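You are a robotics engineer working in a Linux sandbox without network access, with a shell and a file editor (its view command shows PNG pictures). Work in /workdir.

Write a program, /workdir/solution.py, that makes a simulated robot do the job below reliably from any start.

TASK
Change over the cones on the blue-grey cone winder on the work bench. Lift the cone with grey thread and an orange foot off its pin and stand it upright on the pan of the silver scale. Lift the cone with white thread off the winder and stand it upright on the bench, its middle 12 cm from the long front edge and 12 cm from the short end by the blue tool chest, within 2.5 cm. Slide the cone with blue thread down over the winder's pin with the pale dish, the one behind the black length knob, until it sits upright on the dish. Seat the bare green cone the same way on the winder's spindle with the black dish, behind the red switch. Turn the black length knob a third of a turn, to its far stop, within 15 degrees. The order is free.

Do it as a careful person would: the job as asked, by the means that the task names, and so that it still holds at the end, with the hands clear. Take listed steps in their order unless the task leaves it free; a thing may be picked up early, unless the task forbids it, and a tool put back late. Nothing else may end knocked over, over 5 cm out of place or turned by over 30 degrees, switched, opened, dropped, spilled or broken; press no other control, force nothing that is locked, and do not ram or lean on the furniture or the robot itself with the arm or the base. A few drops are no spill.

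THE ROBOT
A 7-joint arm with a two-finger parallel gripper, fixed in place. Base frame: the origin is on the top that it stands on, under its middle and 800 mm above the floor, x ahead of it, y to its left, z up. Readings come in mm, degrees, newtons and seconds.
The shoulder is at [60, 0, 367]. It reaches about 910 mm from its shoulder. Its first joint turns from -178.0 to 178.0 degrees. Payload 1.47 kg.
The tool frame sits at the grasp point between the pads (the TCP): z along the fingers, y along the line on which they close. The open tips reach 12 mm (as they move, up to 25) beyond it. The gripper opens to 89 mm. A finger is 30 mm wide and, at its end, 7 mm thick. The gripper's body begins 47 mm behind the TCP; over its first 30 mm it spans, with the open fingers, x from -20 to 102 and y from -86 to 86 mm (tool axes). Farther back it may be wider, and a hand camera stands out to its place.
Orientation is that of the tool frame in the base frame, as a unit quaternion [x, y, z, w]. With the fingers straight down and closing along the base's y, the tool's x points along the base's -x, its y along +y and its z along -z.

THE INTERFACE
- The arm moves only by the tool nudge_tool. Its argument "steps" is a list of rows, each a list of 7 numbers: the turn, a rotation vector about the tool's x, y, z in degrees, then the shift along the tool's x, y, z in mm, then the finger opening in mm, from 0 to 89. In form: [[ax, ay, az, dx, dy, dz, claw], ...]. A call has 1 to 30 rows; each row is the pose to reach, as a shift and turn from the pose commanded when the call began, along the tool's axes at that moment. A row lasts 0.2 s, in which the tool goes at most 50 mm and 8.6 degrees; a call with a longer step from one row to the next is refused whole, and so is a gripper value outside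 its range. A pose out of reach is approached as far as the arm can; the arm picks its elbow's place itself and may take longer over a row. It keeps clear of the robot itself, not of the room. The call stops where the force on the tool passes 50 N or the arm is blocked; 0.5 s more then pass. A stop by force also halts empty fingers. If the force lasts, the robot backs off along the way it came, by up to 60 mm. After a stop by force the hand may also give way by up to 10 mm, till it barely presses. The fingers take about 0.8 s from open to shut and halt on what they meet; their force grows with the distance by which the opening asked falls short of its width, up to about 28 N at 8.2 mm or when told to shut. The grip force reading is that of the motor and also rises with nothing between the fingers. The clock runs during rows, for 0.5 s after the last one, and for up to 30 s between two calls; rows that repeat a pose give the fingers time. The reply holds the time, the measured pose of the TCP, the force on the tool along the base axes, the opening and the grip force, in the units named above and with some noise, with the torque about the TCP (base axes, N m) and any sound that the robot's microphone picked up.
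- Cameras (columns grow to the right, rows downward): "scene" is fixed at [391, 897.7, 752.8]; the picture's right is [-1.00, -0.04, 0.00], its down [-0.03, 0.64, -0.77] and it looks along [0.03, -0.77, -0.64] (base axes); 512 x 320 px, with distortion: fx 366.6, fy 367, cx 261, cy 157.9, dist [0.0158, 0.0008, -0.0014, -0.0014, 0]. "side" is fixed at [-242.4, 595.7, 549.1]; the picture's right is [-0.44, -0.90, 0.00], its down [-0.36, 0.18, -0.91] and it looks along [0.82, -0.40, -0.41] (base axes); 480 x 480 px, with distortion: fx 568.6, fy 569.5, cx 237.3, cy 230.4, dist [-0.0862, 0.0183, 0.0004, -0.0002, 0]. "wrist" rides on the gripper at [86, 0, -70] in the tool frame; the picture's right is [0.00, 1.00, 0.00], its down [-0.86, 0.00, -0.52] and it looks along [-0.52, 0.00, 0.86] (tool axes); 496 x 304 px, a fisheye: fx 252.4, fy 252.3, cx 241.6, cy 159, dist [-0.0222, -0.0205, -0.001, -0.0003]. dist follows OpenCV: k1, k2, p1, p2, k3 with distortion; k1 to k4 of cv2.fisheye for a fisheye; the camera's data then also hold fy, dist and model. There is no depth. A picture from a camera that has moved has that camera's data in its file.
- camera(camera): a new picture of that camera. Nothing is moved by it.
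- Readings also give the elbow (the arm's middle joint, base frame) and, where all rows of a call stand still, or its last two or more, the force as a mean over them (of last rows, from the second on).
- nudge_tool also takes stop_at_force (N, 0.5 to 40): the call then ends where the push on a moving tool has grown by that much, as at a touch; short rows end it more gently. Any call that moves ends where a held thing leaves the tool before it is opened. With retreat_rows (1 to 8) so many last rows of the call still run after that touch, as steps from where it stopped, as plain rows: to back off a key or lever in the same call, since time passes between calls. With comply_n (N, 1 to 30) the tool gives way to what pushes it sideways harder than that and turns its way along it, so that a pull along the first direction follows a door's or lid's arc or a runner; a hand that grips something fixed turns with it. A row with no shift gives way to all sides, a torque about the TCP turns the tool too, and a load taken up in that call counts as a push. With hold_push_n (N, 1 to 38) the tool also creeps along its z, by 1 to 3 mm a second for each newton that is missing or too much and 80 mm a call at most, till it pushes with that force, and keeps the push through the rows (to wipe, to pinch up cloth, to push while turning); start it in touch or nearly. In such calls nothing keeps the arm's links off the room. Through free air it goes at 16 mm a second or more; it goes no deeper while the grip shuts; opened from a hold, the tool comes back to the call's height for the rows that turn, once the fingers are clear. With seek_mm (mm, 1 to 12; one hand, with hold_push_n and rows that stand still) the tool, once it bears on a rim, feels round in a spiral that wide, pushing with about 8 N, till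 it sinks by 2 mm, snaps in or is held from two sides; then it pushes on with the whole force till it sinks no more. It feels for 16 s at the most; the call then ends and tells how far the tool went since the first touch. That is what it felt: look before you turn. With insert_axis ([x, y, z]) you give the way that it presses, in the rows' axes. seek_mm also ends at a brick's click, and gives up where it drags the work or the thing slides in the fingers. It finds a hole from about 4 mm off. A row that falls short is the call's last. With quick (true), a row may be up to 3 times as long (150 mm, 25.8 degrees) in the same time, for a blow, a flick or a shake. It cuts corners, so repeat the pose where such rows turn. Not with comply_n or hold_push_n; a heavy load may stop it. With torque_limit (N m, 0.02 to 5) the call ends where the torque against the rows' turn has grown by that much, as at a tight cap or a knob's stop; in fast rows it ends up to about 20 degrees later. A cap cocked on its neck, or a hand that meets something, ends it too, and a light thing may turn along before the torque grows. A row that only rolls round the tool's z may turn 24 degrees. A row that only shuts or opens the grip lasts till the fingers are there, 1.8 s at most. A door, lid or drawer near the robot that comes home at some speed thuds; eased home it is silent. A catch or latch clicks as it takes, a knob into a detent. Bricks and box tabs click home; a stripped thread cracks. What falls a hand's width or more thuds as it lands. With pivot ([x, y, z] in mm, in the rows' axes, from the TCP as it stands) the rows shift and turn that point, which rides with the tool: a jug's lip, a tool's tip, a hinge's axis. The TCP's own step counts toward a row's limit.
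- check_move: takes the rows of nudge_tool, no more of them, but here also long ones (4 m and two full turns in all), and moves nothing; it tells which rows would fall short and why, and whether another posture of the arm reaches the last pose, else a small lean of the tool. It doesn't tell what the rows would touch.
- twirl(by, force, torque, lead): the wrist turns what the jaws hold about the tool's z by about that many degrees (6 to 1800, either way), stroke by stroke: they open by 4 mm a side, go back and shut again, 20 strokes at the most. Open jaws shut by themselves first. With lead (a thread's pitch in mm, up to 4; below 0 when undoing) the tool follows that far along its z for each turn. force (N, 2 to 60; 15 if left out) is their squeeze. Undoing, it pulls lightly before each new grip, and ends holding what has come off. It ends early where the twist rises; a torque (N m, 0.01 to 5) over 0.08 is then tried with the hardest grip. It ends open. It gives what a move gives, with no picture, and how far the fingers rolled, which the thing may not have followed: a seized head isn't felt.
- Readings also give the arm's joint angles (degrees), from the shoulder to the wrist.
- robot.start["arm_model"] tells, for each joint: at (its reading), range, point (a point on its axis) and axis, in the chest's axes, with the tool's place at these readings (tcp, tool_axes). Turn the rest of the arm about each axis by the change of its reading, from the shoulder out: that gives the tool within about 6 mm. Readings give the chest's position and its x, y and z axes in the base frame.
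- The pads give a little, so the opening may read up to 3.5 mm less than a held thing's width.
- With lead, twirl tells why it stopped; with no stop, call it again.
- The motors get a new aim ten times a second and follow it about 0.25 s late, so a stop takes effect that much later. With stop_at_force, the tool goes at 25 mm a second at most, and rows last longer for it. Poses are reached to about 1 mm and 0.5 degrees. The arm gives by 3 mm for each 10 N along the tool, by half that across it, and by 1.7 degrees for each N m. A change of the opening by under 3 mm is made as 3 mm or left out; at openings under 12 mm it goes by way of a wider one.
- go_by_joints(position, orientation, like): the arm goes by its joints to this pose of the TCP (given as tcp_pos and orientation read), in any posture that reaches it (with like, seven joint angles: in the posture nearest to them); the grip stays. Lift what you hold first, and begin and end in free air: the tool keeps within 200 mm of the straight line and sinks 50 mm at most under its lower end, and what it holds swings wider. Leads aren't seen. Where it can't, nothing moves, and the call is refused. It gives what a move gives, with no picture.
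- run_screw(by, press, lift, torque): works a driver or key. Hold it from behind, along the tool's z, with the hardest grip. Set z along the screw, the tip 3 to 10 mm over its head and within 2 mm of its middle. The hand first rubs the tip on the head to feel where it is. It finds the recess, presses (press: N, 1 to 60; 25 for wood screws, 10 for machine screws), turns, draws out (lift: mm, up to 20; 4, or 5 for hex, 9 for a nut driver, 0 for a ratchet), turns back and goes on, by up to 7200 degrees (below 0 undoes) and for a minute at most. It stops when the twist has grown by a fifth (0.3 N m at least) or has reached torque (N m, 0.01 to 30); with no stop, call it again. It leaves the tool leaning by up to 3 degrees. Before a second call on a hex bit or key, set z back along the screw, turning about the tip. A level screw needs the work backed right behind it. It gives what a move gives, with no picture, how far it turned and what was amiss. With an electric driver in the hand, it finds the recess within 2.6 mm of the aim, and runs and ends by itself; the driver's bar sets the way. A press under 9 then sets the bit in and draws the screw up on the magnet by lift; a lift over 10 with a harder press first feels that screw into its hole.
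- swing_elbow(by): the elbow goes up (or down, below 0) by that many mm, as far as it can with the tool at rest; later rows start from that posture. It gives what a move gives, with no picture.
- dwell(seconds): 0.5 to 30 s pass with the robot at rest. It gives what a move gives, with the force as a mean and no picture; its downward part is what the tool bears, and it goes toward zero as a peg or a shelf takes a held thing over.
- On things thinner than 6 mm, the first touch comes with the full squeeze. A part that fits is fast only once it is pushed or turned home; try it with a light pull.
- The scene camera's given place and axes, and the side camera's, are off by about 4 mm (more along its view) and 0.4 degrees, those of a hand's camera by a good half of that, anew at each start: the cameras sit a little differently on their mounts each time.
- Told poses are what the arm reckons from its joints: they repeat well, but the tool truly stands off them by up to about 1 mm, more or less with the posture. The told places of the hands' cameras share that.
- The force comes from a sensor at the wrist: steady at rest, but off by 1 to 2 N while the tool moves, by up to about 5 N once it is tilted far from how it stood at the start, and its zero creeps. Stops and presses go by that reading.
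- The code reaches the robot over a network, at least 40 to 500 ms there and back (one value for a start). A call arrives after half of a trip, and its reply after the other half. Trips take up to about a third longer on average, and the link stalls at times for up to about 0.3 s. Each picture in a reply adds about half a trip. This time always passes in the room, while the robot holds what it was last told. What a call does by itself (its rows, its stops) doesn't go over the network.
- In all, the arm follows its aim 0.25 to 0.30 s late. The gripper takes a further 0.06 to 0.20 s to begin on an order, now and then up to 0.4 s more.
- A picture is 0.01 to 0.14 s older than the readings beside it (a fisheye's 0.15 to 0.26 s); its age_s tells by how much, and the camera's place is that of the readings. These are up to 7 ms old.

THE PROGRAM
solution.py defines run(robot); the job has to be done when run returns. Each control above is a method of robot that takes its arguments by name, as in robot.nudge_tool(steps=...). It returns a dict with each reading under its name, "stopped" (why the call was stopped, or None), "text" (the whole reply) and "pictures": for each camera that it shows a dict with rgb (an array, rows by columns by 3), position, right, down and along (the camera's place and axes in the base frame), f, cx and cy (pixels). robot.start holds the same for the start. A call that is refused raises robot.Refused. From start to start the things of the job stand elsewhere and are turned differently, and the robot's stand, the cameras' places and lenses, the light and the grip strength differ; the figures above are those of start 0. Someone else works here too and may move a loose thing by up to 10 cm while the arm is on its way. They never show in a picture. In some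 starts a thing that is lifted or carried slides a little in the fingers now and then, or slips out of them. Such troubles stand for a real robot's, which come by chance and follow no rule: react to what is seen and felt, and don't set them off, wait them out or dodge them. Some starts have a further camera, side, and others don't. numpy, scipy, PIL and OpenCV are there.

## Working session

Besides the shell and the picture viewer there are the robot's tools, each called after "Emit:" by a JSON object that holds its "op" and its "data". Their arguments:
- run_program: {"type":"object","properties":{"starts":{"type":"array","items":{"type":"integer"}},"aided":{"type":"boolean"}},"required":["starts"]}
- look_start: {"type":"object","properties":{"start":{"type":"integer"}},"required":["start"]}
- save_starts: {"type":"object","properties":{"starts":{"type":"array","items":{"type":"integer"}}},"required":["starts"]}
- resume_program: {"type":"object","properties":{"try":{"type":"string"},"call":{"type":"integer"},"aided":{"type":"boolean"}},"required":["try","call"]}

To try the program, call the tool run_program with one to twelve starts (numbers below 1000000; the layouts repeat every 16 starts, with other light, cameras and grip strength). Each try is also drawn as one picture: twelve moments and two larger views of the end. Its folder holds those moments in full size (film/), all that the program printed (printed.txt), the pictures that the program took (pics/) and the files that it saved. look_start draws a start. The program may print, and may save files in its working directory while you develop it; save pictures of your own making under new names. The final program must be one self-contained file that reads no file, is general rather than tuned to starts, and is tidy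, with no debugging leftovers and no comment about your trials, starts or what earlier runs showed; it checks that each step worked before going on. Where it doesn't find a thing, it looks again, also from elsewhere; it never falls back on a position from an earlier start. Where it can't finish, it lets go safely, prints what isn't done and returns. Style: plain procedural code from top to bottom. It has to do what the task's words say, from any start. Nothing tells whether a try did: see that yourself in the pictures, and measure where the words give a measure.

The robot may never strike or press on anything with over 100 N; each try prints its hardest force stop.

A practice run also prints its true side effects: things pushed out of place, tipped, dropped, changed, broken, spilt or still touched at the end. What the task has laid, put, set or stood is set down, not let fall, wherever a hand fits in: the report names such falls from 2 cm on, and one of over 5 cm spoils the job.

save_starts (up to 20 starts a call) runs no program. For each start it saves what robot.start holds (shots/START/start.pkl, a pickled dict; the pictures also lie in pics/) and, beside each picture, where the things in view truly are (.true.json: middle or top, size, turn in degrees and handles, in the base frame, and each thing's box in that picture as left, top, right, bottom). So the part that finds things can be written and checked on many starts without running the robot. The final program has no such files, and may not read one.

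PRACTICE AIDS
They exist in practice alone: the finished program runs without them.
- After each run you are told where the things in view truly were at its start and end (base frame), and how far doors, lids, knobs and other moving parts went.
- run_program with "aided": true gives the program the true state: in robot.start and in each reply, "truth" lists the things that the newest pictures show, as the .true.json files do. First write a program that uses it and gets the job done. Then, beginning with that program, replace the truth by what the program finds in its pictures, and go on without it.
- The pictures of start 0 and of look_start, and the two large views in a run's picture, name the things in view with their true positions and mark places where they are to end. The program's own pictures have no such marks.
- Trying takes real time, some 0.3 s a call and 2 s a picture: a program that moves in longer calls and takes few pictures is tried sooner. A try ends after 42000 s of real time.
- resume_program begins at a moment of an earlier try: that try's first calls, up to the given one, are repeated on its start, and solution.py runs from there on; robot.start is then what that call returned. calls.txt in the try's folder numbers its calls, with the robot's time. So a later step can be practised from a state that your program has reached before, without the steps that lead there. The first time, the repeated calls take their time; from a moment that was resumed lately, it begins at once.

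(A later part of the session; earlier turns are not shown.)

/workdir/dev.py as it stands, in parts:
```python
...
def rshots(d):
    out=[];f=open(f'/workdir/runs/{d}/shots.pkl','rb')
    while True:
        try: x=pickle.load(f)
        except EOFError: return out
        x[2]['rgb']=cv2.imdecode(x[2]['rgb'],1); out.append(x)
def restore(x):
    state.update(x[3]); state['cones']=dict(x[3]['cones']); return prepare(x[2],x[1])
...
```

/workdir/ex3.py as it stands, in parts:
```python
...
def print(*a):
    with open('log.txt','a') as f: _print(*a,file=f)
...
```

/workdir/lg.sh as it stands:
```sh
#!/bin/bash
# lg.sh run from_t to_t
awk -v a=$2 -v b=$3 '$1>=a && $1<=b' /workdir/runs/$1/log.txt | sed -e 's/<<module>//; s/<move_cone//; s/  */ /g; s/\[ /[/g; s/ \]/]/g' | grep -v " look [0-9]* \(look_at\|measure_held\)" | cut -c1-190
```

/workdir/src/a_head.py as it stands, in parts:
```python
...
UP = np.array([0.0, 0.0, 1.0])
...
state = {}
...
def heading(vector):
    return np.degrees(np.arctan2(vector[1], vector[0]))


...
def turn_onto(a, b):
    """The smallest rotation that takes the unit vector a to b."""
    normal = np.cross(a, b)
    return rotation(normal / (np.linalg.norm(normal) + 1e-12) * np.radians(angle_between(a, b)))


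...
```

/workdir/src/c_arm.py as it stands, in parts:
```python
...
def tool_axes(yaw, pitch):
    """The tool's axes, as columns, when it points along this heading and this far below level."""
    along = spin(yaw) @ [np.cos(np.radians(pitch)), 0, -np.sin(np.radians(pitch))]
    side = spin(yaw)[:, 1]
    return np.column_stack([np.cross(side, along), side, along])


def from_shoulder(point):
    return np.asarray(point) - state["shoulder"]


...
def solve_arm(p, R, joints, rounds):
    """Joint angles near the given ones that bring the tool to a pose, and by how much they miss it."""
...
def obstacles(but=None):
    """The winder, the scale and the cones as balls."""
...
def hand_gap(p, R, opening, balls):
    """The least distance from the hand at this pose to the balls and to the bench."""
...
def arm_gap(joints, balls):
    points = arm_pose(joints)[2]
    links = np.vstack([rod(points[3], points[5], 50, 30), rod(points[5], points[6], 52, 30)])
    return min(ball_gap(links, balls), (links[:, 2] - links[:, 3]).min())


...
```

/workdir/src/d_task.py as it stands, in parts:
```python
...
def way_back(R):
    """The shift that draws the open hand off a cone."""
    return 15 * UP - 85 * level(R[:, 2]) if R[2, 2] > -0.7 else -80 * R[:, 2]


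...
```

```bash
cd /workdir && cat src/z_dev.py dev.py; ls runs* tries* 2>/dev/null | head -30
```

```text
# ---------------------------------------------------------------- DEV ONLY
import pickle, time, inspect as _insp
np.set_printoptions(precision=1, suppress=True, linewidth=200)
DEV = {'shots': [], 't': 0, 'truth': None, 'n': 0}
def log(*a):
    with open('log.txt', 'a') as f: print('%5.1f' % DEV['t'], *a, file=f)
def wl(p): return local(state['winder'], p) if state.get('winder') is not None else p
def caller(n=2):
    return '<'.join([f.function for f in _insp.stack(0)[n:] if f.function not in ('wrapped', 'attempt', 'run', 'go', 'move', 'command', '<lambda>', '<listcomp>')][:3])
def near_truth(c):
    T = DEV['truth']
    if not T: return ''
    T = T['things'] if isinstance(T, dict) else T
    cs = [t for t in T if t['name'].endswith(' cone')]
    if not cs: return ''
    t = min(cs, key=lambda t: np.linalg.norm(np.array(t['centre']) - c))
    return 'ERR %s true tilt %s' % (c - t['centre'], t['tilt'])
_command = command
def command(control, **arguments):
    def wrapped(**k):
        r = control(**k); DEV['t'] = r['time_s']; DEV['n'] += 1
        R = Rotation.from_quat(r['orientation']).as_matrix()
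        log('#%d' % DEV['n'], caller(), 'n', len(k.get('steps', [])), wl(np.array(r['tcp_pos'])), 'yaw %.0f pitch %.0f' % (heading(np.cross(R[:, 1], UP)), np.degrees(np.arcsin(-R[2, 2]))),
            'F', r['force'], 'w', r['gripper_width'], 'q', np.round(r['joint angles']).astype(int), (r['stopped'] or '')[:60])
        return r
    return _command(wrapped, **arguments)
def look(camera='wrist'):
    r = state['robot'].camera(camera=camera); raw = r['pictures'][camera]; DEV['truth'] = r.get('truth'); DEV['n'] += 1
    snap = {k: state.get(k) for k in ('mount', 'winder', 'scale', 'edges', 'p', 'R', 'joints', 'width', 'claw', 'knob', 'arm', 'chest', 'shoulder')}
    snap.update(cones=dict(state['cones']), held=state['held'] and dict(state['held']), unsure=set(state['unsure']))
    with open('shots.pkl', 'ab') as f: pickle.dump((caller(), camera, dict(raw, rgb=cv2.imencode('.png', raw['rgb'])[1]), snap, DEV['truth']), f)
    DEV['shots'].append(0); log('#%d look' % DEV['n'], len(DEV['shots']) - 1, caller())
    return prepare(raw, camera)
def spy(name, show):
    f = globals()[name]
    def wrapped(*a, **k):
        t = time.process_time(); r = f(*a, **k); log('  ', name, show(r, *a), '(%.1fs)' % (time.process_time() - t)); return r
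    globals()[name] = wrapped
_fit = fit_cone
def fit_cone(*a):
    r = _fit(*a); DEV.setdefault('fits', []).append(round(float(r[2]), 2)); return r
def fits(): return sorted(DEV.pop('fits', []))[-3:]
spy('find_cone', lambda r, pics, kind, *a: (kind, len(pics), fits(), r and '%s tilt %.1f %s' % (wl(r[0]), angle_between(r[1], UP), near_truth(r[0] + 84 * r[1]))))
spy('measure_held', lambda r: (fits(), '%s pitch %.1f foot %s tilt %.1f %s' % (state['held']['foot'], state['held']['pitch'], wl(held_pose(state['p'], state['R'])[0]), angle_between(held_pose(state['p'], state['R'])[1], UP), near_truth(np.array([1, 84]) @ np.array(held_pose(state['p'], state['R']))))))
spy('measure_winder', lambda r, *a: '%s %s %s' % (r, state['winder'], state['mount']))
spy('spot_winder', lambda r, *a: r)
spy('find_scale', lambda r, *a: r if r is None else '%s %.1f' % (wl(np.r_[r[:2], 0]), r[2]))
spy('find_bench_edge', lambda r, *a: r and '%.1f %.1f' % (heading(r[0]), r[1] - r[0] @ on_winder(0, 0, 0)))
spy('read_knob', lambda r, *a: r)
spy('plan_route', lambda r, *a: r and '%s gap %.0f' % (np.round([wl(p) for p, _ in r]).astype(int).tolist(), path_gaps(r, obstacles(), 20).min()))
spy('best_pose', lambda r, c, balls: r and 'yaw %.0f pitch %.0f z %.0f open %.0f gap %.1f' % (heading(np.cross(r[1][:, 1], UP)), np.degrees(np.arcsin(-r[1][2, 2])), r[0][2], r[2], min(hand_gap(r[0] + t * way_back(r[1]), r[1], r[2], balls) for t in (0, .15, .35, .6, 1))))
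spy('next_step', lambda r, *a: r)
_init = Trouble.__init__
def _trouble(self, text): _init(self, text); log('TROUBLE', text)
Trouble.__init__ = _trouble
import glob,time,sys,lib_dev as L
from lib_dev import np,cv2,RW,spindle,shot,run_shots,load,montage
for f in sorted(glob.glob('/workdir/src/[a-e]_*.py')): exec(compile(open(f).read(),f,'exec'))
np.set_printoptions(precision=1,suppress=True,linewidth=200)
RUNS=[f'005_start{s}' for s in (1,2,3,6,7,9,14,15)]
def stn(d): return int(d.split('start')[1])
def wp(d,tag,n=-1): return prepare(shot(d,tag,n)[2],'wrist')
state['mount']=np.zeros(6)
TRUE={s:np.array([*(np.array([665.0,63.6])+o),-135]) for s,o in {0:(0,0),1:(-35.4,35.4),4:(0,70.7),9:(-70.7,0)}.items()}
def truew(s):
    sp=spindle(s); return min(TRUE.values(),key=lambda t:np.linalg.norm(t[:2]-sp[:2]))
import pickle
def rshots(d):
    out=[];f=open(f'/workdir/runs/{d}/shots.pkl','rb')
    while True:
        try: x=pickle.load(f)
        except EOFError: return out
        x[2]['rgb']=cv2.imdecode(x[2]['rgb'],1); out.append(x)
def restore(x):
    state.update(x[3]); state['cones']=dict(x[3]['cones']); return prepare(x[2],x[1])
def show(d,idx,cols=4,k=.8,path='/workdir/pics/m.png'):
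    sh=rshots(d); idx=[i for i in idx if i<len(sh)]; montage([sh[i][2]['rgb'] for i in idx],cols,path,k,[f'{i} {sh[i][0][:24]}' for i in idx])
runs:
002_start7
003_start7
004_start0
004_start4
005_start1
005_start14
005_start15
005_start2
005_start3
005_start6
005_start7
005_start9
006_start0
006_start7
```

```bash
cd /workdir && ls runs/006_start0 runs/006_start0/film; cat runs/006_start0/printed.txt; ./lg.sh 006_start0 0 400 | head -150
```

```text
runs/006_start0:
calls.txt
film
film.png
log.txt
pics
printed.txt
shots.pkl
solution.py

runs/006_start0/film:
00_0s.png
01_21s.png
02_35s.png
03_53s.png
04_64s.png
05_87s.png
06_101s.png
07_123s.png
08_138s.png
09_165s.png
10_187s.png
11_215s.png
solution.py:1372: RuntimeWarning: invalid value encountered in arcsin
  log('#%d' % DEV['n'], caller(), 'n', len(k.get('steps', [])), wl(np.array(r['tcp_pos'])), 'yaw %.0f pitch %.0f' % (heading(np.cross(R[:, 1], UP)), np.degrees(np.arcsin(-R[2, 2]))),
Trouble: the green cone slipped out of the fingers.
Trouble: there is no room to take the green cone.
Trouble: there is no room to take the green cone.
Trouble: there is no room to take the green cone.
Trouble: there is no room to take the green cone.
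Trouble: there is no room to take the green cone.
Not done: green cone.
 0.0 spot_winder [670.4 55.5 -134.3] (0.7s)
 1.9 #1 swing_to<find_winder<survey n 2 [-1. -598.2 449.7] yaw 0 pitch 90 F [0.2, 0.1, -0.2] w 89.0 q [64 6 6 90 -1 84 -111] 
 4.3 #2 swing_to<find_winder<survey n 0 [-29.9 -399.9 449.9] yaw 16 pitch 90 F [-0.1, 0.1, 0.1] w 89.0 q [49 4 -3 92 0 84 -150] 
 4.3 plan_route [[-30, -400, 380]] gap 50 (0.0s)
 5.5 #3 travel<look_from<find_winder n 3 [-30. -400.3 380.6] yaw 16 pitch 90 F [0.3, 0.0, 0.5] w 89.0 q [48 3 -2 104 0 72 -150] 
 5.5 #4 look 0 look_from<find_winder<survey
 5.5 plan_route [[170, -300, 380]] gap 50 (0.0s)
 8.0 #5 travel<look_from<find_winder n 8 [169.9 -299.2 379.8] yaw -14 pitch 90 F [0.4, -0.3, 0.0] w 89.0 q [36 -33 -7 138 -4 75 -135] 
 8.0 #6 look 1 look_from<find_winder<survey
 8.0 plan_route [[-60, -190, 340]] gap 50 (0.0s)
 10.6 #7 travel<look_from<find_winder n 9 [-60.8 -190.2 341.4] yaw -39 pitch 90 F [0.2, 0.0, -0.1] w 89.0 q [32 18 -8 91 3 71 -118] 
 10.6 #8 look 2 look_from<find_winder<survey
 10.6 spot_winder [666.1 61. -135.] (0.3s)
 10.6 measure_winder True [664.7 64.1 -134.8] [0.5 -0.4 -3.5 -0. -0.2 0.] (0.2s)
 10.6 find_scale [196.2 -294.1 0.] -134.7 (0.7s)
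 10.6 find_bench_edge 135.3 534.8 (0.1s)
 10.6 find_bench_edge 45.2 333.9 (0.1s)
 10.6 find_cone ('grey', 3, [0.91, 0.91, 0.91], '[0.7 0.1 85.] tilt 0.0 ERR [-0.7 -0.5 0.] true tilt 0') (1.8s)
 10.6 find_cone ('green', 3, [0.86, 0.86, 0.87], '[40.2 -479.3 0.] tilt 0.0 ERR [-1.9 -1.9 0.] true tilt 0') (1.3s)
 10.6 find_cone ('blue', 3, [0.84, 0.84, 0.85], '[-96.5 -358.4 0.] tilt 0.0 ERR [-1.8 -0. 0.] true tilt 0') (1.9s)
 10.6 find_cone ('white', 3, [0.87, 0.87, 0.89], '[-170. 0.8 79.] tilt 0.0 ERR [-0. 0.2 0.] true tilt 0') (1.6s)
 10.6 next_step grey (0.0s)
 10.6 next_step grey (0.0s)
 10.6 best_pose yaw -32 pitch 90 z 213 open 78 gap 31.5 (0.1s)
 10.6 plan_route [[1, 0, 353]] gap 50 (0.0s)
 20.8 #9 travel<approach<take n 7 [1.1 -0.1 352.6] yaw -32 pitch 90 F [0.0, 0.1, 0.3] w 78.1 q [14 28 -11 76 6 77 -145] 
 20.8 find_cone ('grey', 1, [0.91, 0.92], '[0.6 -0. 85.] tilt 0.0 ERR [-0.7 -0.3 0.] true tilt 0') (0.2s)
 20.8 find_cone ('grey', 1, [0.91, 0.92], '[0.7 -0.6 85.] tilt 0.0 ERR [-1.2 0. 0.] true tilt 0') (0.2s)
 20.8 best_pose yaw -32 pitch 90 z 213 open 78 gap 31.6 (0.0s)
 20.8 plan_route [[1, -1, 293]] gap 38 (0.0s)
 23.3 #12 travel<approach<take n 2 [0.4 0.3 292.3] yaw -32 pitch 90 F [-0.1, 0.2, 0.0] w 78.1 q [16 29 -13 84 7 68 -146] 
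 23.3 find_cone ('grey', 1, [0.93, 0.94], '[0.8 -0.3 85.] tilt 0.0 ERR [-1.1 -0.3 0.] true tilt 0') (0.2s)
 23.3 find_cone ('grey', 1, [0.93, 0.94], '[0.8 -0.3 85.] tilt 0.0 ERR [-1.1 -0.3 0.] true tilt 0') (0.1s)
 23.3 find_cone ('grey', 2, [0.93, 0.93], '[0.9 -0.4 85.] tilt 0.0 ERR [-1.2 -0.2 0.] true tilt 0') (0.4s)
 23.3 best_pose yaw -32 pitch 90 z 213 open 78 gap 31.4 (0.0s)
 23.3 plan_route [[1, 0, 293]] gap 38 (0.0s)
 25.2 #15 travel<take n 1 [1.3 -0.3 293.4] yaw -32 pitch 90 F [-0.6, -0.1, 0.0] w 78.1 q [16 29 -13 84 7 68 -146] 
 29.0 #16 take n 9 [0.4 -0.4 212.6] yaw -32 pitch 90 F [0.1, 0.2, 0.2] w 78.1 q [15 33 -11 91 7 56 -146] 
 29.0 #17 look 7 take
 31.2 #18 set_fingers<take n 1 [0.2 -0.4 213.1] yaw -32 pitch 89 F [0.2, 0.0, 0.0] w 51.5 q [15 33 -11 91 7 56 -146] 
 32.4 #19 lift_clear n 2 [-0.1 -0.1 227.9] yaw -32 pitch 89 F [0.2, 0.0, -1.4] w 51.5 q [15 32 -11 90 7 58 -146] 
 34.9 #20 lift_clear n 10 [1.1 -0.5 362.6] yaw -32 pitch 90 F [0.1, 0.0, -1.5] w 51.5 q [16 27 -13 75 6 78 -146] 
 34.9 measure_held ([0.94, 0.95], '[2.6 0. 124.6] pitch 90.0 foot [1.9 -2. 237.9] tilt 0.5 ERR [-2.4 1.7 2.9] true tilt 0') (0.2s)
 34.9 best_pose yaw -14 pitch 90 z 143 open 72 gap 50.0 (0.0s)
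 34.9 plan_route [[1, -1, 363], [98, -137, 363], [117, -165, 363], [195, -274, 188]] gap 43 (0.4s)
 39.7 #22 travel<put n 17 [193. -274.2 187.8] yaw -15 pitch nan F [0.1, -0.3, -1.3] w 51.5 q [26 -19 -3 162 -2 37 -141] 
 39.7 measure_held ([0.93], '[3.3 -0. 127.7] pitch 90.0 foot [194.7 -277.1 60.1] tilt 0.0 ERR [-3.1 1. 0.1] true tilt 1') (0.1s)
 41.2 #24 put n 3 [194.3 -273.8 170.9] yaw -14 pitch 90 F [0.4, -0.1, -1.1] w 51.5 q [27 -16 -4 163 -2 33 -141] 
 44.7 #25 lower_onto<put n 19 [194.1 -273. 146.5] yaw -14 pitch 90 F [0.5, 0.2, 0.0] w 51.5 q [27 -10 -4 164 -2 26 -141] stopped in row 15: the force on the tool changed by as much 
 44.7 measure_held ([0.93], '[2.9 -0. 125.9] pitch 90.0 foot [195.2 -275.5 20.6] tilt 0.2 ERR [-2.5 0.4 2.6] true tilt 0') (0.2s)
 46.2 #27 set_fingers<release<put n 1 [194.1 -273.1 146.5] yaw -14 pitch 90 F [0.1, -0.1, 0.2] w 72.0 q [27 -10 -4 164 -2 26 -141] 
 48.1 #28 release<put n 6 [195. -273.4 226.7] yaw -14 pitch 90 F [0.1, -0.1, 0.0] w 72.0 q [27 -26 -4 160 -2 46 -141] 
 48.1 #29 look 11 release<put
 48.1 find_cone ('grey', 1, [0.91, 0.91], '[194.9 -273.4 18.] tilt 0.0 ERR [-0.7 0.3 0.] true tilt 0') (0.1s)
 48.1 next_step green (0.0s)
 48.1 best_pose yaw 20 pitch 90 z 128 open 58 gap 50.0 (0.1s)
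 48.1 plan_route [[149, -335, 268], [118, -376, 268], [102, -397, 268], [40, -479, 268]] gap 32 (0.1s)
 51.4 #30 travel<approach<take n 10 [39.8 -479.4 267.4] yaw 20 pitch 90 F [-0.1, -0.3, 0.1] w 57.9 q [45 -1 13 128 0 53 -142] 
 51.4 find_cone ('green', 1, [0.78, 0.86], '[39.1 -479.6 0.] tilt 0.0 ERR [-1.3 -0.9 0.] true tilt 0') (0.1s)
 51.4 find_cone ('green', 1, [0.8, 0.86], '[38.6 -479.6 0.] tilt 0.0 ERR [-1. -0.5 0.] true tilt 0') (0.2s)
 51.4 best_pose yaw 20 pitch 90 z 128 open 58 gap 50.0 (0.1s)
 51.4 plan_route [[39, -480, 208]] gap 27 (0.1s)
 53.1 #33 travel<approach<take n 2 [38.8 -479.9 208.2] yaw 20 pitch 90 F [-0.1, 0.0, 0.1] w 57.9 q [45 5 13 132 -2 42 -141] 
 53.1 find_cone ('green', 1, [0.92, 0.93], '[-15.2 -476.7 0.] tilt 0.0 ERR [-7. -5.4 0.] true tilt 0') (0.2s)
 53.1 find_cone ('green', 1, [0.92, 0.95], '[-52.1 -474.6 0.] tilt 0.0 ERR [-1.5 0.3 0.] true tilt 0') (0.2s)
 53.1 find_cone ('green', 1, [0.94, 0.95], '[-52.6 -474.5 0.] tilt 0.0 ERR [-1.1 0.6 0.] true tilt 0') (0.2s)
 53.1 best_pose yaw 17 pitch 90 z 128 open 58 gap 50.0 (0.1s)
 53.1 plan_route [[-53, -474, 268]] gap 50 (0.0s)
 56.4 #37 travel<approach<take n 4 [-52. -474.7 267.9] yaw 17 pitch 90 F [0.1, 0.2, 0.1] w 57.9 q [44 15 12 108 -4 57 -139] 
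 56.4 find_cone ('green', 1, [0.86, 0.88], '[-51.8 -474.1 0.] tilt 0.0 ERR [-1.4 -0.2 0.] true tilt 0') (0.1s)
 56.4 find_cone ('green', 1, [0.77, 0.86], '[-51.8 -474.1 0.] tilt 0.0 ERR [-1.4 -0.2 0.] true tilt 0') (0.2s)
 56.4 best_pose yaw 17 pitch 90 z 128 open 58 gap 50.0 (0.1s)
 56.4 plan_route [[-52, -474, 208]] gap 27 (0.1s)
 58.1 #40 travel<approach<take n 2 [-51.5 -473.6 208.2] yaw 17 pitch 90 F [0.1, 0.2, 0.1] w 57.9 q [44 20 12 112 -5 48 -138] 
 58.1 find_cone ('green', 1, [0.91, 0.92], '[-51.7 -474.1 0.] tilt 0.0 ERR [-1.5 -0.3 0.] true tilt 0') (0.1s)
 58.1 find_cone ('green', 1, [0.9, 0.92], '[-52.5 -474.7 0.] tilt 0.0 ERR [-1.4 0.7 0.] true tilt 0') (0.1s)
 58.1 find_cone ('green', 2, [0.88, 0.89], '[-52.3 -474.5 0.] tilt 0.0 ERR [-1.4 0.4 0.] true tilt 0') (0.2s)
 58.1 best_pose yaw 17 pitch 90 z 128 open 58 gap 50.0 (0.1s)
 58.1 plan_route [[-52, -475, 208]] gap 27 (0.1s)
 60.0 #43 travel<take n 1 [-52.5 -475. 207.7] yaw 17 pitch 90 F [0.2, 0.0, 0.0] w 57.9 q [44 20 12 112 -6 48 -138] 
 63.8 #44 take n 8 [-51.5 -474.1 127.4] yaw 17 pitch 90 F [-0.2, 0.1, 0.0] w 57.9 q [44 29 11 114 -9 38 -136] 
 63.8 #45 look 21 take
 65.4 #46 set_fingers<take n 1 [-51.4 -474. 127.6] yaw 17 pitch 90 F [0.0, 0.0, -0.1] w 34.6 q [44 29 11 114 -9 38 -136] 
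 71.4 #47 lift_clear n 18 [-152.1 -473.9 208.] yaw 17 pitch nan F [0.0, -0.1, -0.5] w 34.6 q [46 38 10 83 -7 59 -139] 
 71.4 measure_held ([0.95, 0.96], '[-0.1 0. 129.2] pitch 90.0 foot [-152.2 -473.8 78.8] tilt 0.0 ERR [-1.5 -0.2 -1.2] true tilt 0') (0.1s)
 71.4 best_pose yaw -32 pitch 90 z 214 open 52 gap 18.2 (0.0s)
 71.4 plan_route [[-152, -474, 365], [-76, -237, 365], [-61, -190, 365], [0, 0, 365]] gap 45 (0.4s)
 77.5 #49 travel<put n 24 [-0.4 -2. 366.3] yaw -32 pitch 90 F [0.5, 0.5, 0.2] w 0.0 q [11 28 -7 74 3 79 -144] stopped in row 24: the held thing left the tool; the command
 77.5 TROUBLE the green cone slipped out of the fingers
 77.5 next_step green (0.0s)
 77.5 plan_route [[191, -68, 380]] gap 50 (0.0s)
 79.7 #50 travel<look_from<search n 7 [191.6 -67.7 379.7] yaw -19 pitch 90 F [0.1, 0.1, -0.2] w 0.0 q [7 -11 -9 120 -2 71 -163] 
 79.7 #51 look 23 look_from<search
 79.7 plan_route [[78, -207, 380]] gap 50 (0.0s)
 82.5 #52 travel<look_from<search n 6 [78. -206.2 381.3] yaw -19 pitch nan F [-0.1, -0.2, -0.1] w 0.0 q [16 -9 4 118 1 71 -141] 
 82.5 #53 look 24 look_from<search
 82.5 find_cone ('green', 2, [0.78, 0.9, 0.9], '[-140.5 -307.2 46.] tilt 102.1 ERR [-3. -0.5 0.4] true tilt 100') (1.1s)
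 82.5 best_pose None (0.1s)
 82.5 TROUBLE there is no room to take the green cone
 82.5 next_step green (0.0s)
 82.5 best_pose None (0.1s)
 82.5 TROUBLE there is no room to take the green cone
 82.5 next_step white (0.0s)
 82.5 best_pose yaw -20 pitch 35 z 169 open 69 gap 26.4 (0.1s)
 82.5 plan_route [[-128, -90, 309]] gap 50 (0.0s)
 87.1 #54 travel<approach<take n 9 [-127.9 -91.2 307.9] yaw -20 pitch 65 F [-0.3, 1.7, -0.6] w 68.8 q [21 27 3 91 -25 46 -122] 
 87.1 find_cone ('white', 1, [0.9, 0.92], '[-169.7 1.1 79.] tilt 0.0 ERR [-0.1 -0.2 0.] true tilt 0') (0.1s)
 87.1 find_cone ('white', 1, [0.9, 0.91], '[-169.5 0.7 79.] tilt 0.0 ERR [-0.5 -0.1 0.] true tilt 0') (0.1s)
 87.1 best_pose yaw -20 pitch 35 z 169 open 69 gap 26.6 (0.1s)
 87.1 plan_route [[-134, -76, 184]] gap 49 (0.0s)
 89.7 #57 travel<approach<take n 6 [-133.6 -75.8 184.6] yaw -20 pitch 35 F [-0.7, 2.9, -0.2] w 69.1 q [48 41 -29 101 -82 22 -55] 
 89.7 find_cone ('white', 1, [0.91, 0.91], '[-168.4 -0.1 79.] tilt 0.0 ERR [-1.8 -0.2 0.] true tilt 0') (0.1s)
 89.7 find_cone ('white', 1, [0.91, 0.91], '[-168.9 0.2 79.] tilt 0.0 ERR [-1.2 -0.2 0.] true tilt 0') (0.1s)
 89.7 find_cone ('white', 2, [0.91, 0.91], '[-169.3 0.4 79.] tilt 0.0 ERR [-0.8 -0.1 0.] true tilt 0') (0.2s)
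 89.7 best_pose yaw -20 pitch 35 z 169 open 69 gap 26.8 (0.1s)
 89.7 plan_route [[-133, -77, 184]] gap 49 (0.0s)
 91.3 #60 travel<take n 1 [-132.5 -76.6 183.6] yaw -19 pitch 35 F [-0.8, 2.8, -0.4] w 68.8 q [48 41 -29 101 -83 22 -54] 
 95.3 #61 take n 9 [-169.1 0.4 168.7] yaw -20 pitch 35 F [-0.8, 2.7, -0.2] w 68.8 q [36 52 -25 84 -75 18 -65] 
 95.3 #62 look 29 take
 97.2 #63 set_fingers<take n 1 [-169.3 0.2 169.1] yaw -20 pitch 35 F [-0.7, 2.8, -0.1] w 40.6 q [36 52 -25 84 -75 18 -65] 
101.2 #64 lift_clear n 14 [-169.5 0.3 249.] yaw -20 pitch 35 F [-0.6, 2.9, -1.0] w 40.6 q [34 42 -21 87 -69 22 -77] 
101.2 measure_held ([0.9, 0.92], '[75. -0. 49.9] pitch 35.0 foot [-168.8 -1.5 159.] tilt 0.2 ERR [-2.7 0.9 -0.] true tilt 0') (0.1s)
104.6 #66 lift_clear n 11 [-154.4 -33.9 294.2] yaw -20 pitch 25 F [-0.7, 3.1, -0.9] w 40.6 q [46 35 -29 96 -85 27 -59] 
104.6 measure_held ([0.92], '[74.9 -0. 50.9] pitch 35.0 foot [-160.4 -21.6 204.7] tilt 9.5 ERR [-1.8 0.7 -0.5] true tilt 9') (0.1s)
108.2 #68 lift_clear n 12 [-126.3 -94.9 296.4] yaw -20 pitch 25 F [-0.5, 3.0, -0.9] w 40.3 q [56 27 -31 108 -89 33 -54] 
108.2 measure_held ([0.94], '[96. -0. 74.3] pitch 40.1 foot [-137.6 -70. 178.1] tilt 15.3 ERR [1.1 -0.2 0.1] true tilt 14') (0.1s)
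108.2 best_pose yaw -10 pitch 40 z 121 open 63 gap 27.8 (0.0s)
108.2 plan_route [[-153, -190, 296], [-172, -253, 296], [-217, -411, 296], [-217, -411, 166]] gap 43 (0.3s)
113.2 #70 travel<put n 18 [-218.1 -411. 167.2] yaw -10 pitch 40 F [-1.0, 2.1, -1.1] w 40.3 q [67 48 -13 87 -60 44 -66] 
113.2 measure_held ([0.93], '[98.1 -0. 73.7] pitch 40.1 foot [-214.5 -416.9 44.7] tilt 0.2 ERR [-1.1 0.7 -1.3] true tilt 1') (0.1s)
114.8 #72 put n 4 [-218.1 -409.6 147.2] yaw -10 pitch 40 F [-0.8, 2.2, -1.2] w 40.3 q [67 50 -13 86 -60 43 -64] 
118.7 #73 lower_onto<put n 19 [-218.3 -409.4 121.9] yaw -10 pitch 40 F [-0.8, 2.5, -0.4] w 40.3 q [67 53 -13 85 -61 42 -62] stopped in row 17: the force on the tool changed by as much 
118.7 measure_held ([0.93], '[98.1 -0. 73.5] pitch 40.1 foot [-214.7 -414.6 -0.5] tilt 0.3 ERR [-0.8 0.6 -1.5] true tilt 1') (0.1s)
120.1 #75 set_fingers<release<put n 1 [-217.5 -408.8 121.8] yaw -10 pitch 40 F [-0.9, 2.4, -0.6] w 63.4 q [67 53 -13 85 -62 42 -61] 
122.6 #76 release<put n 6 [-170.6 -478.8 137.] yaw -10 pitch 40 F [-0.7, 2.3, -0.2] w 63.4 q [75 47 -11 92 -61 48 -57] 
122.6 #77 look 35 release<put
122.6 find_cone ('white', 1, [0.92, 0.92], '[-214.2 -413.2 0.] tilt 0.0 ERR [-0.7 0.2 0.] true tilt 0') (0.1s)
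122.6 next_step knob (0.0s)
122.6 plan_route [[-163, -383, 356], [-158, -319, 356], [-155, -288, 356], [-145, -160, 316]] gap 34 (0.1s)
127.9 #78 travel<turn_knob n 18 [-145. -160.7 315.6] yaw -45 pitch 90 F [0.2, 0.3, -0.2] w 30.4 q [28 40 -4 61 3 79 -111] 
129.7 #79 look_at_knob<turn_knob n 5 [-184.9 -120.3 185.9] yaw -45 pitch 90 F [0.1, 0.3, -0.4] w 30.4 q [25 61 -3 47 2 72 -113] 
129.7 read_knob 0.0 (0.3s)
131.1 #81 turn_knob<_run_code n 1 [-185.3 -119.6 185.8] yaw -45 pitch 90 F [0.0, -0.1, -0.1] w 30.4 q [25 61 -3 46 2 72 -113] 
135.2 #82 turn_knob<_run_code n 7 [-184.9 -118.5 116.7] yaw -44 pitch 90 F [0.1, -0.2, -0.1] w 30.4 q [24 66 -2 49 2 65 -113] 
136.4 #83 set_fingers<turn_knob n 1 [-185. -119.5 116.1] yaw -45 pitch 90 F [2.0, 1.6, -0.1] w 9.9 q [24 65 -2 50 2 64 -113] 
137.7 #84 set_fingers<turn_knob n 1 [-184.9 -119.3 115.9] yaw -44 pitch 90 F [0.2, 0.1, -0.2] w 14.1 q [24 66 -2 50 2 64 -113] 
144.1 #85 turn_knob<_run_code n 30 [-184.8 -119.3 116.6] yaw -177 pitch 90 F [0.1, -0.6, 0.4] w 16.6 q [33 68 -22 49 23 66 12] stopped in row 30: the torque grew by the amount asked; the 
145.1 #86 set_fingers<turn_knob n 1 [-184.8 -119.3 116.5] yaw -178 pitch 90 F [0.2, 0.2, -0.3] w 29.4 q [33 68 -23 49 23 66 13] 
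146.7 #87 turn_knob<_run_code n 5 [-184.8 -119.4 186.5] yaw -178 pitch 90 F [-0.3, 0.4, -0.3] w 29.4 q [33 63 -23 46 21 74 14] 
147.9 #88 look_at_knob<turn_knob n 3 [-185.3 -119.8 185.3] yaw -165 pitch 90 F [0.1, 0.2, -0.4] w 29.4 q [32 62 -21 46 19 73 1] 
```

View /workdir/start0/pics/000_scene.png

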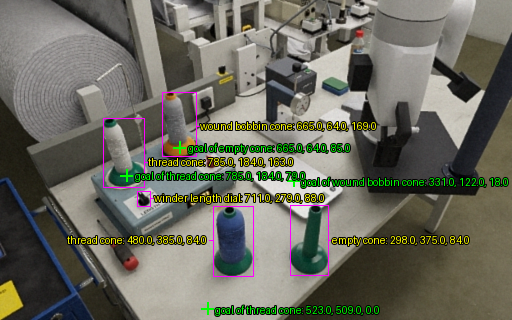

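View /workdir/runs/006_start0/film.png

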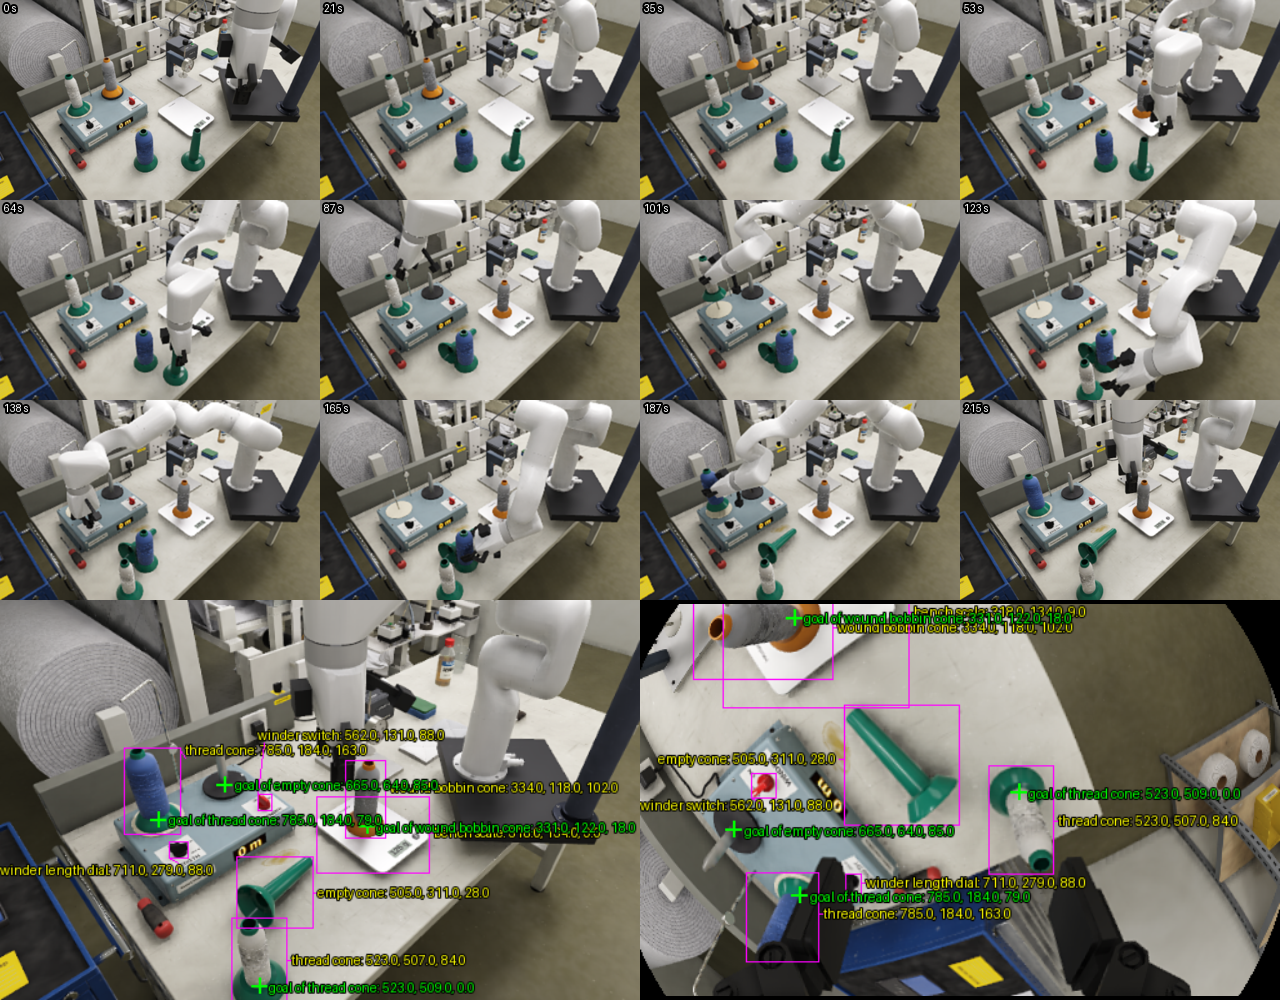

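```bash
cd /workdir && sed -n 45,56p runs/006_start0/calls.txt | cut -c1-400; grep -h "left the tool" runs/*/printed.txt runs/*/log.txt runs/*/calls.txt 2>/dev/null | cut -c1-300 | head -20
```

```text
45 63.8 s camera
46 65.4 s nudge_tool
47 71.4 s nudge_tool
48 71.5 s camera
49 77.5 s nudge_tool
50 79.7 s nudge_tool
51 79.8 s camera
52 82.5 s nudge_tool
53 82.5 s camera
54 87.1 s nudge_tool
55 87.2 s camera
56 87.5 s camera
move [523.2 579.1 145. ] -> [522.9 579.6 147.9] rot err 0.7 F [-1.2, 0.5, 0.2] w 0.7 2.5 q [62.7, 56.6, -2.3, 74.8, -75.6, 46.3, -63.1] t 84.3 stopped in row 13: the held thing left the tool; the commanded pose is now the measured one
move [691.2 288.4 294. ] -> [501.6 395.5 247.7] rot err 22.3 F [0.3, -0.2, 0.4] w 0.0 17.4 q [63.2, 19.4, -10.2, 121.4, -96.5, 43.2, -45.1] t 139.5 stopped in row 6: the held thing left the tool; the commanded pose is now the measured one
 77.5 #49 travel<put<move_cone n 24 [ -0.4  -2.  366.3] yaw -32 pitch 90 F [0.5, 0.5, 0.2] w 0.0 q [  11   28   -7   74    3   79 -144] stopped in row 24: the held thing left the tool; the command
```

```bash
cd /workdir && cat > t8.py <<'E'
exec(open('dev.py').read())
sh=rshots('006_start0')
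print(len(sh)); pic=restore(sh[-1]); print(state['cones']); print(state['arm'])
kind='green'; foot,axis=state['cones'][kind]
balls=obstacles(kind)
for flip,pitch in ((0,25),(0,10),(0,0),(0,-12),(180,155),(180,170)):
  for height in (85,):
    R=turn_onto(UP,axis)@tool_axes(heading(axis)+flip,pitch)
    p=foot+height*axis-8*R[:,2]
    gap=[round(hand_gap(p+t*way_back(R),R,58,balls),1) for t in (0,.15,.35,.6,1)]
    azimuth = heading(from_shoulder(p - 247 * R[:, 2]))
    roll = (azimuth - heading(np.cross(R[:, 1], UP))) % 360 - 180
    j,miss=solve_arm(p, R, [azimuth, 0, 0, 90, 0, 70, np.clip(roll, -165, 165)], 40)
    print(flip,pitch,p,R[:,2].round(2),gap,j,round(miss,1),arm_gap(j,balls))
E
python3 t8.py
```

```text
51
{'grey': (array([333.3, 118.3,  18. ]), array([0., 0., 1.])), 'green': (array([545.6, 380.2,  46. ]), array([-0.5, -0.8, -0.2])), 'white': (array([522.3, 507.2,   0. ]), array([0., 0., 1.])), 'blue': (array([784.3, 184.3,  79. ]), array([0., 0., 1.]))}
{'at': [63.84, 5.93, 5.45, 91.34, -0.57, 82.75, -110.69], 'range': [[-175.0, 175.0], [-116.0, 118.0], [-175.0, 175.0], [-3.0, 181.0], [-175.0, 175.0], [-95.0, 178.0], [-175.0, 175.0]], 'point': [[60.0, 0.0, 0.0], [60.0, 0.0, 0.0], [73.3, 27.2, 291.5], [91.8, 76.0, 286.1], [215.9, 402.8, 319.8], [215.9, 402.8, 319.8], [242.7, 473.9, 222.8]], 'axis': [[0.0, 0.0, 1.0], [-0.8976, 0.4408, 0.0], [0.0455, 0.0927, 0.9947], [-0.9352, 0.3541, 0.0098], [0.3501, 0.9282, -0.126], [-0.9357, 0.3529, -0.0001], [0.0002, 0.0002, -1.0]], 'slides': [False, False, False, False, False, False, False], 'tcp': [242.7, 473.9, 73.0], 'tool_axes': [[-1.0, -0.0004, -0.0002], [-0.0004, 1.0, 0.0002], [0.0002, 0.0002, -1.0]]}
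0 25 [498.9 305.6  34.6] [ 0.3  0.5 -0.8] [np.float64(8.6), np.float64(18.2), np.float64(30.8), np.float64(39.2), np.float64(50.0)] [  1.7  50.4  23.9 131.6 -15.2 -27.9 -29.8] 0.0 -18.988160883198738
0 10 [499.9 307.2  35.6] [ 0.2  0.3 -0.9] [np.float64(10.3), np.float64(21.4), np.float64(36.3), np.float64(50.0), np.float64(50.0)] [ 16.1  41.8  19.4 126.1  20.5  -6.1 -50.1] 0.0 65.97625528002797
0 0 [500.6 308.3  36.1] [ 0.1  0.2 -1. ] [np.float64(12.2), np.float64(23.9), np.float64(39.5), np.float64(50.0), np.float64(50.0)] [ 31.5  39.6   3.8 120.2  14.9   9.5 -38.2] 0.0 98.85070646053302
0 -12 [501.4 309.7  36.2] [ 0.  0. -1.] [np.float64(15.0), np.float64(27.0), np.float64(43.0), np.float64(50.0), np.float64(50.0)] [ 35.   41.9   0.  110.3   0.1  27.7 -23. ] 0.0 106.38979585026328
180 155 [498.9 305.6  34.6] [ 0.3  0.5 -0.8] [np.float64(8.6), np.float64(18.2), np.float64(30.8), np.float64(39.2), np.float64(34.2)] [  1.7  50.4  23.9 131.6 -15.2 -27.9 150.2] 0.0 -18.94224735145746
180 170 [499.9 307.2  35.6] [ 0.2  0.3 -0.9] [np.float64(10.3), np.float64(21.4), np.float64(36.3), np.float64(50.0), np.float64(50.0)] [ 16.1  41.8  19.4 126.1  20.5  -6.1 129.9] 0.0 66.02420221325096
```

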